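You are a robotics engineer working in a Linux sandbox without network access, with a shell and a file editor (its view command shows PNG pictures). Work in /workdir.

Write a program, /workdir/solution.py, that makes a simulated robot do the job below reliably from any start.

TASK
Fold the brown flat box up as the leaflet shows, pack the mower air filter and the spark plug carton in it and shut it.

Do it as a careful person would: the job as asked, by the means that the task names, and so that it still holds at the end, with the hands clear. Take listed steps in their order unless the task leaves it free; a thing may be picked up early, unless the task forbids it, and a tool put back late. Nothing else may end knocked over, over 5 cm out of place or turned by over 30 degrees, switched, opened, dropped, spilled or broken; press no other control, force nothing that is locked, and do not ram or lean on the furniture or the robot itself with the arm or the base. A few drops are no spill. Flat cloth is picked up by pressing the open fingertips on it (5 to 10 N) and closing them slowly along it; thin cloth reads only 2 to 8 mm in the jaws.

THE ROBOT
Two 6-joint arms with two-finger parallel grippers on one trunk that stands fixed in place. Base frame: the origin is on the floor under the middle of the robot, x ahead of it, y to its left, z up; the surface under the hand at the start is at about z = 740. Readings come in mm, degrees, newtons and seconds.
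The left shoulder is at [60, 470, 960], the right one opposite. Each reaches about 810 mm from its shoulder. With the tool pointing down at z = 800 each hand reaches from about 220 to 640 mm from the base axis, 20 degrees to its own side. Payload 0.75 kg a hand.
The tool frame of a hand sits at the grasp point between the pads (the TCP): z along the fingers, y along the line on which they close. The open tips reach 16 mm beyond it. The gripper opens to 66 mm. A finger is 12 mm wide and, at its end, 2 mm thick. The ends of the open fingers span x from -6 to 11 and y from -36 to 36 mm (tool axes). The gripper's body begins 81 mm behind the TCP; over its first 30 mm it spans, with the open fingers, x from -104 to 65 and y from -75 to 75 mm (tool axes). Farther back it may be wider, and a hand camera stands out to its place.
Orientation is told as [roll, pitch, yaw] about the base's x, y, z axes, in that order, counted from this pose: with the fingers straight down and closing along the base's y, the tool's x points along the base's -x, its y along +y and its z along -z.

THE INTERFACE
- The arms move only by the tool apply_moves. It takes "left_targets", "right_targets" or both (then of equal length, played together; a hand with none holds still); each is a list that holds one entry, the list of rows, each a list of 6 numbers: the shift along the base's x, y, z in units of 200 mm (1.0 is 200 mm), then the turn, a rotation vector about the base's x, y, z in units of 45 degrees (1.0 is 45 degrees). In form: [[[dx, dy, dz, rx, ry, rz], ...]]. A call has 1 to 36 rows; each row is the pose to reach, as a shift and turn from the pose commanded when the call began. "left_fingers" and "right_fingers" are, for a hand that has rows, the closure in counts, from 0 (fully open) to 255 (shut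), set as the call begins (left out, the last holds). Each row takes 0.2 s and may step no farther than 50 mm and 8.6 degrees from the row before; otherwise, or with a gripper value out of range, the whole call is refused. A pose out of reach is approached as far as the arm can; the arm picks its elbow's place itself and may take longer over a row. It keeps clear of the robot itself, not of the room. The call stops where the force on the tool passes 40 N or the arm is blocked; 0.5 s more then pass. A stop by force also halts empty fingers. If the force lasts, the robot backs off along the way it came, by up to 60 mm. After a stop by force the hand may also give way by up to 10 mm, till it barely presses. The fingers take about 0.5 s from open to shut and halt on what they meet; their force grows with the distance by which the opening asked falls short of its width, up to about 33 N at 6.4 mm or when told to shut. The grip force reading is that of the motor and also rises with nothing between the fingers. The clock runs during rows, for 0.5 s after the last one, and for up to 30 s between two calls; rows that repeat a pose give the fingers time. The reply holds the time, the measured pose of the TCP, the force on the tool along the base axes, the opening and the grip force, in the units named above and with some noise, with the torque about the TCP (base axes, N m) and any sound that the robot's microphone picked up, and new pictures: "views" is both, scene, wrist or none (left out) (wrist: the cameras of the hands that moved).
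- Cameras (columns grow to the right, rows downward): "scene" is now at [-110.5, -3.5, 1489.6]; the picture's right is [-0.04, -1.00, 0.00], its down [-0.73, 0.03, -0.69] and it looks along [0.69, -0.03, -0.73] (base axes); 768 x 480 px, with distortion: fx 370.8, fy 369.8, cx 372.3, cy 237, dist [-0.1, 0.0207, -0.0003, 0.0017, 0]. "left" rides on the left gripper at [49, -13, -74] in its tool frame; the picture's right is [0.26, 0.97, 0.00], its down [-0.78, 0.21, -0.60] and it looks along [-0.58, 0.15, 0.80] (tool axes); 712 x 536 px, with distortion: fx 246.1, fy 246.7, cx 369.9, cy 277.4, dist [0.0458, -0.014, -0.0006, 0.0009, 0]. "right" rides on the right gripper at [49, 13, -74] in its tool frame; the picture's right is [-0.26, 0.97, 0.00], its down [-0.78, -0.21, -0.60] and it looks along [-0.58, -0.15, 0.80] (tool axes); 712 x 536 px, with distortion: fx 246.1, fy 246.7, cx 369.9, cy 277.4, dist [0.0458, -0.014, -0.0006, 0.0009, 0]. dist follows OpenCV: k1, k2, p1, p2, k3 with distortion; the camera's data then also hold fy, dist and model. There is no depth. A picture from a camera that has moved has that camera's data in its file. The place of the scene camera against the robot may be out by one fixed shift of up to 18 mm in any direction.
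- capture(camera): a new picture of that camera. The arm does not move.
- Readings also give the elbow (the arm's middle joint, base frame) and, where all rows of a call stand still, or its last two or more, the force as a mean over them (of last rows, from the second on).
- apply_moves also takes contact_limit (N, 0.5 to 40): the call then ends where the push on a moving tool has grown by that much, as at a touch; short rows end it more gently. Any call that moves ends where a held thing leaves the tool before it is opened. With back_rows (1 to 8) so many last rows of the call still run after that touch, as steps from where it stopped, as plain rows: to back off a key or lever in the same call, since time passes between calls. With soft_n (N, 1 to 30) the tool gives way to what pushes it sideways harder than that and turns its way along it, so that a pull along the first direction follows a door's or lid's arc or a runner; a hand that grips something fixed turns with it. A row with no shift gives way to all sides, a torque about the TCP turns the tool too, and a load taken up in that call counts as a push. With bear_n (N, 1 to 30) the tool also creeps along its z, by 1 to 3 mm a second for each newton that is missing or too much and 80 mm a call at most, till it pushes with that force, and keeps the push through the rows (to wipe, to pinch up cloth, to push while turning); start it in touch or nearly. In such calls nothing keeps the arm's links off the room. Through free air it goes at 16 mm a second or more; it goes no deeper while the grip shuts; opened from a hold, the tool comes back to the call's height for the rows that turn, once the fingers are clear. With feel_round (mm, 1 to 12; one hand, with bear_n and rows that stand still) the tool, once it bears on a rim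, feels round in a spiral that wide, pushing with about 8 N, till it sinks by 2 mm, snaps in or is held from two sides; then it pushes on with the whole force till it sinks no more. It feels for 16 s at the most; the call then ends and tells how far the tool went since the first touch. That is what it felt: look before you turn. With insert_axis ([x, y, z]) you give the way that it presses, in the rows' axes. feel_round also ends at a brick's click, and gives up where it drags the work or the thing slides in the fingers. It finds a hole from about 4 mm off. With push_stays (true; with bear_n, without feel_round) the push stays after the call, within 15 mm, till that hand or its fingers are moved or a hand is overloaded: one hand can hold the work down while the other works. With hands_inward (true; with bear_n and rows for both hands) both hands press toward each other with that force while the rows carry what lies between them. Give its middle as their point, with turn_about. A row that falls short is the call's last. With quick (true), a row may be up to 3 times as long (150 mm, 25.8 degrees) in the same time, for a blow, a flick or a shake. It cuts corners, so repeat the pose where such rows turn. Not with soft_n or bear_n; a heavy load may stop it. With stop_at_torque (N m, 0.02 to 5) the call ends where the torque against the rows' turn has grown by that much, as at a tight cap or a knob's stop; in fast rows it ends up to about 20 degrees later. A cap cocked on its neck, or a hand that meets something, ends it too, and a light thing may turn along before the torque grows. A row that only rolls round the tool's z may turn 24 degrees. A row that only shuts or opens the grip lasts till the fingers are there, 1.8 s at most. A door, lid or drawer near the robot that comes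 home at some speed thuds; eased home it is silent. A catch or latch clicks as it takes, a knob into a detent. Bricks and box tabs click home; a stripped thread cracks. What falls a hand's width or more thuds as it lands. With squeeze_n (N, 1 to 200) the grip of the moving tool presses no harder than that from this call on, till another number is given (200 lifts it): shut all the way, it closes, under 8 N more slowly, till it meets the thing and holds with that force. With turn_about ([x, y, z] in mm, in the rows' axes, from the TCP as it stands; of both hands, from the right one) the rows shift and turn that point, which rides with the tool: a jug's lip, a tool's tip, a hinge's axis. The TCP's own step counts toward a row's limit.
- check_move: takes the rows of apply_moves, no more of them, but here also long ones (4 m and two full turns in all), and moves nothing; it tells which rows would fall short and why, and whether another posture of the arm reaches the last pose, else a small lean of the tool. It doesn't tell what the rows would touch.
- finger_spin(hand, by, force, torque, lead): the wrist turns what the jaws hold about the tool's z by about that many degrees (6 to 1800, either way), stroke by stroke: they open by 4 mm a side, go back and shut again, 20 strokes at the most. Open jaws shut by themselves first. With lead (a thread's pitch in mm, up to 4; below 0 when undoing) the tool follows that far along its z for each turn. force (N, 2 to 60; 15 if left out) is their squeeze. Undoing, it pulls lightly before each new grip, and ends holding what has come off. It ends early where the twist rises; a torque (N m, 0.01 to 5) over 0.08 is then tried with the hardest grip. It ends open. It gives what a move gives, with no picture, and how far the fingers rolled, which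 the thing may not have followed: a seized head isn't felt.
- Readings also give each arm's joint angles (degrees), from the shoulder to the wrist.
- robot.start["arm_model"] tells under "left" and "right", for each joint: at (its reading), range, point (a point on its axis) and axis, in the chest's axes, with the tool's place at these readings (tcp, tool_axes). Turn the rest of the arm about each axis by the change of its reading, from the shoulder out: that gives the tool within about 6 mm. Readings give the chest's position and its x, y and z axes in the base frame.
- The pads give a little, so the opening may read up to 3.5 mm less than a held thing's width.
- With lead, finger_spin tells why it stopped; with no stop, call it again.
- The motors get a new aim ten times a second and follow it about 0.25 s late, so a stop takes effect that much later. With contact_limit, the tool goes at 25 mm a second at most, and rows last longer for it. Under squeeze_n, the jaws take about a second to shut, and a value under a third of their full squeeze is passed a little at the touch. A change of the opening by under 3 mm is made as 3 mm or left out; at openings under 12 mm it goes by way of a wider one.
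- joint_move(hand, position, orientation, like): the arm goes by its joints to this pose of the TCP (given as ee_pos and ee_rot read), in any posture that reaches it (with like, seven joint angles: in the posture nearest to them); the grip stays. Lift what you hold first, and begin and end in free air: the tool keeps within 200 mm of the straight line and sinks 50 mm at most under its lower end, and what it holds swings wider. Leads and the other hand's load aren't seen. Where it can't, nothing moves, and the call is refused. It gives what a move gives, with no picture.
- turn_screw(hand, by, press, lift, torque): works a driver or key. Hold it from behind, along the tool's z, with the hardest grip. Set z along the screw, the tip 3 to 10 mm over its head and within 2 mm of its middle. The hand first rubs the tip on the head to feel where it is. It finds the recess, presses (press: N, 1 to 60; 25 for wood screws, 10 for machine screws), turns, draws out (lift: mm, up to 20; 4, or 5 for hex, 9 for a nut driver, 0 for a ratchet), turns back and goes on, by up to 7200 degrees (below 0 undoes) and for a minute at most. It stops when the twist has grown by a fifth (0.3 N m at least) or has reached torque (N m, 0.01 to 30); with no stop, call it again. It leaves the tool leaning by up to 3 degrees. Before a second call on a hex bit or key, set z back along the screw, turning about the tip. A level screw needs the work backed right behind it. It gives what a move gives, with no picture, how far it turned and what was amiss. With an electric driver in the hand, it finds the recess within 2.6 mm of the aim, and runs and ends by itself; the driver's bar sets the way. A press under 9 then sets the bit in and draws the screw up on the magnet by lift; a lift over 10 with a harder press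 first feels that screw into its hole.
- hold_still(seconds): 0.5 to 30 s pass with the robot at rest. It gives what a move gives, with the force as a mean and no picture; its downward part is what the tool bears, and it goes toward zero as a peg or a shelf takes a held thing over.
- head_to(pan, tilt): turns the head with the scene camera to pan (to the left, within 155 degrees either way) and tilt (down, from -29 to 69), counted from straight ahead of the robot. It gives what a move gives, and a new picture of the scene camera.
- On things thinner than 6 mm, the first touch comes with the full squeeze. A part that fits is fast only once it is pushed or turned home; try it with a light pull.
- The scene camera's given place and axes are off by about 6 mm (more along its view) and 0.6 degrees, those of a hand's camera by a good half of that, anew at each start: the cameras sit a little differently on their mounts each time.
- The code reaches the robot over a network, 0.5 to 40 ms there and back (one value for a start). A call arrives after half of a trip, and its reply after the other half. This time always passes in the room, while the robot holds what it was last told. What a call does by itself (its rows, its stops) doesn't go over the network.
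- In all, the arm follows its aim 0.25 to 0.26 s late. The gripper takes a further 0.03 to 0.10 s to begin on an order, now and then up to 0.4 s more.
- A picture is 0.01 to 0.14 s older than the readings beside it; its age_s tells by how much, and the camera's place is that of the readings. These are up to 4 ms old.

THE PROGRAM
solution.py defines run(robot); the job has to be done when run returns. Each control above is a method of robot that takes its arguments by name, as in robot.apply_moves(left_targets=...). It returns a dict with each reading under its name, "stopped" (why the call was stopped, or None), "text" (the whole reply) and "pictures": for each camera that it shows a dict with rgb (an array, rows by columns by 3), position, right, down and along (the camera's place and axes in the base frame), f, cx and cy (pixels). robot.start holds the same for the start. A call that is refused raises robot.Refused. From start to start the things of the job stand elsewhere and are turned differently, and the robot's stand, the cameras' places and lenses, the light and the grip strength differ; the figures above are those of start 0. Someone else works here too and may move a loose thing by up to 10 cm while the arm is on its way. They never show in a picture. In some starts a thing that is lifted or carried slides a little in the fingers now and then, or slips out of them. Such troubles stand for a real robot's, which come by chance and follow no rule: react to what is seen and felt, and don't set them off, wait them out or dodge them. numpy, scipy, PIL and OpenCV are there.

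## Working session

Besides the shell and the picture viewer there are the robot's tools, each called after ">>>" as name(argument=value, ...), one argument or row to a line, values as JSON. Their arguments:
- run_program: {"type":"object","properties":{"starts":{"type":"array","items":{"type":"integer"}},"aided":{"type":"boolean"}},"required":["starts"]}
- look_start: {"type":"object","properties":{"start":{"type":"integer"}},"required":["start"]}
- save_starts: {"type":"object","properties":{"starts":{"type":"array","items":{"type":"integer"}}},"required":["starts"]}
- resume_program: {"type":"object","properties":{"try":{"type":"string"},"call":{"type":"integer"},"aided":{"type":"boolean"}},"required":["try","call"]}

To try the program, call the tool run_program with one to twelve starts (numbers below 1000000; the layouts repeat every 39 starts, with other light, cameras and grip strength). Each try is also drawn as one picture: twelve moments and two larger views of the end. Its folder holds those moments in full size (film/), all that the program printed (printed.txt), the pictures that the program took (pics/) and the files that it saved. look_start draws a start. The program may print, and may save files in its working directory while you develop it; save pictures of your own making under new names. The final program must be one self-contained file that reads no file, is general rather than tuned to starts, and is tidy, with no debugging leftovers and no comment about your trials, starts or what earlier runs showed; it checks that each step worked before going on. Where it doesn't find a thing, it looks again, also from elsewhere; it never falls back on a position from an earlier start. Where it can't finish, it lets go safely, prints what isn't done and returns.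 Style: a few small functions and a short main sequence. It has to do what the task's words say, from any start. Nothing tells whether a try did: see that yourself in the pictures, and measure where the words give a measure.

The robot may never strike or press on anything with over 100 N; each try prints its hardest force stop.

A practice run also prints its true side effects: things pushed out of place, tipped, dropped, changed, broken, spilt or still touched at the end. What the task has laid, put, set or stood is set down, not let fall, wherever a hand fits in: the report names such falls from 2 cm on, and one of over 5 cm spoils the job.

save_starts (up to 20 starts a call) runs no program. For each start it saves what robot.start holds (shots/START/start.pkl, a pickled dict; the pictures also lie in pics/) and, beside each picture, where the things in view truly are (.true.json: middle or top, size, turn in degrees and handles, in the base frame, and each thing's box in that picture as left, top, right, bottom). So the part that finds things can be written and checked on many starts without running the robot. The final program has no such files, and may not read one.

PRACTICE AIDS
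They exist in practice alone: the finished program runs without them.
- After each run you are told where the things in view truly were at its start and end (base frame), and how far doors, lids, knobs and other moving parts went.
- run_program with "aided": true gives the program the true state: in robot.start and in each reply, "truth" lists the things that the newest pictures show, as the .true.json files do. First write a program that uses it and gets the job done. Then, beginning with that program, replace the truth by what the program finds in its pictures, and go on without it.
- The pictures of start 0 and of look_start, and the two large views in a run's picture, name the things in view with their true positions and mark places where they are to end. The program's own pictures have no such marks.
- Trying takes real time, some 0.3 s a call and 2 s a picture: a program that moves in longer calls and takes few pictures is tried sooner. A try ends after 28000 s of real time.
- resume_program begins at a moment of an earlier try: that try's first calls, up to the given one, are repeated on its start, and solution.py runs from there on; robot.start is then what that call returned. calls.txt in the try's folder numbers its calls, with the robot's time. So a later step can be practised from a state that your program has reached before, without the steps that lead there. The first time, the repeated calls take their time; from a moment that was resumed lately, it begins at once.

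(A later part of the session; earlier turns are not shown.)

View /workdir/tmp/v.png

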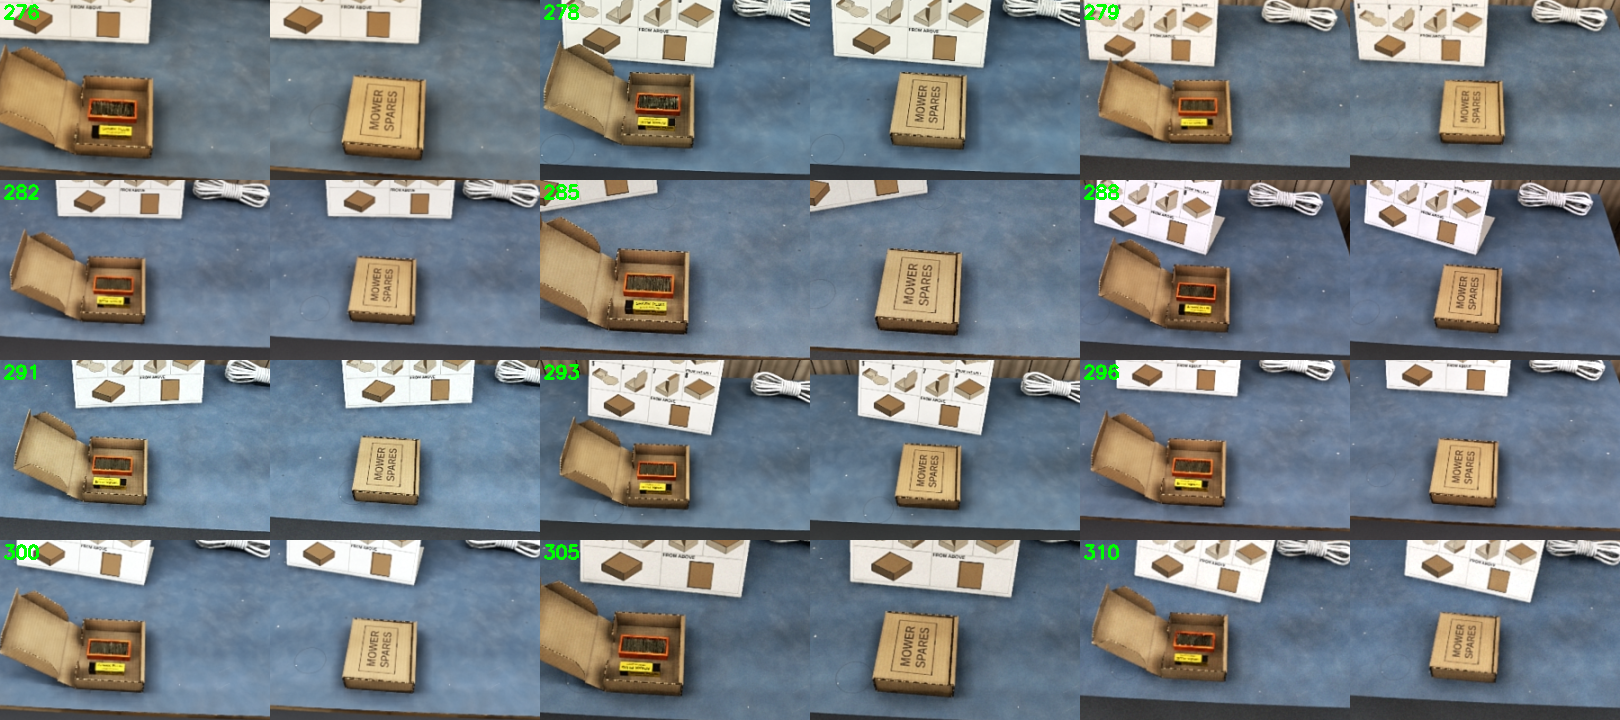

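View /workdir/runs/080_start291/film.png

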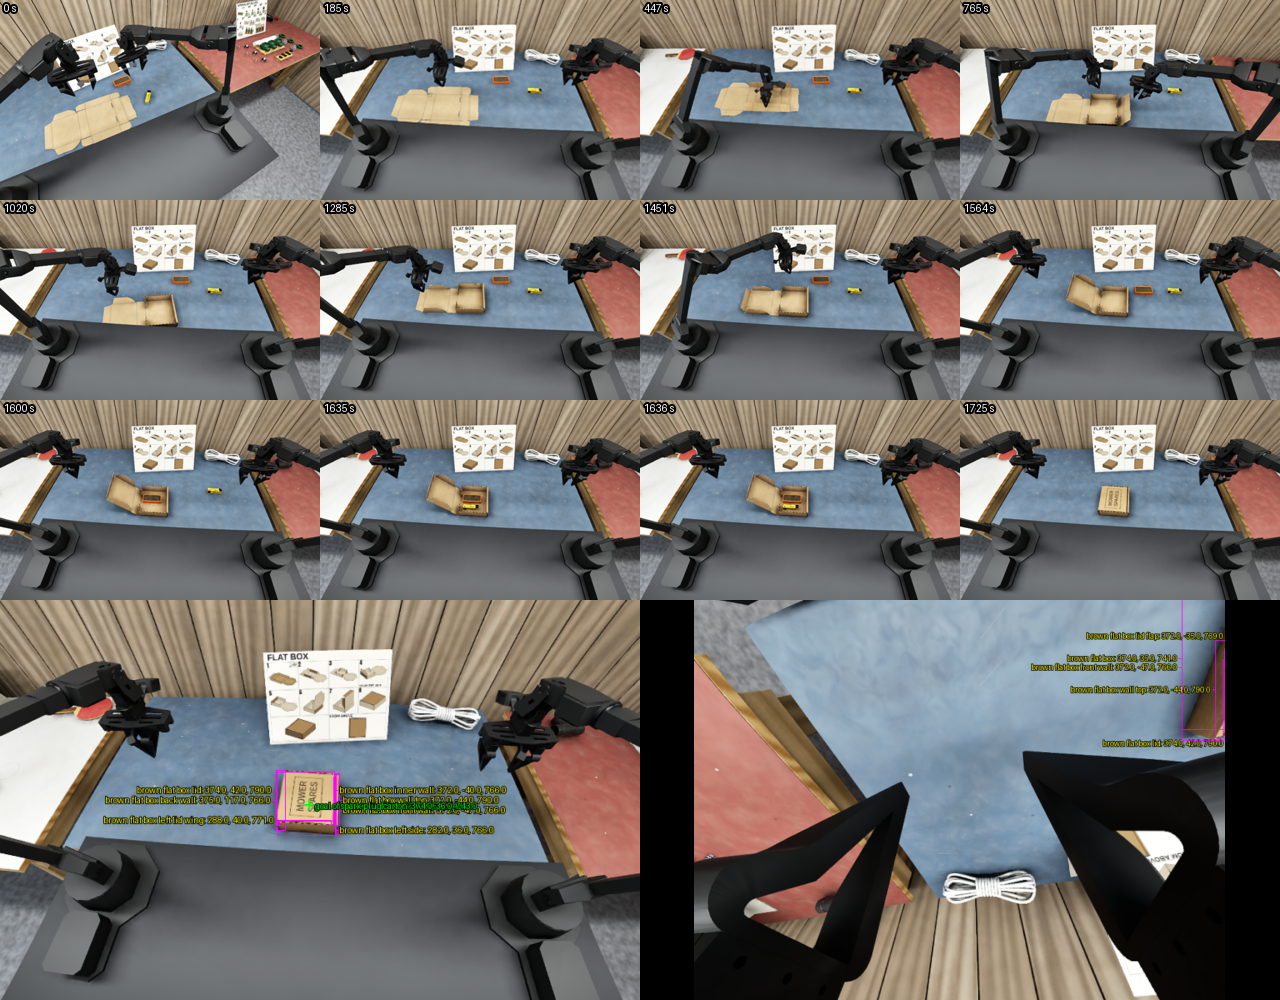

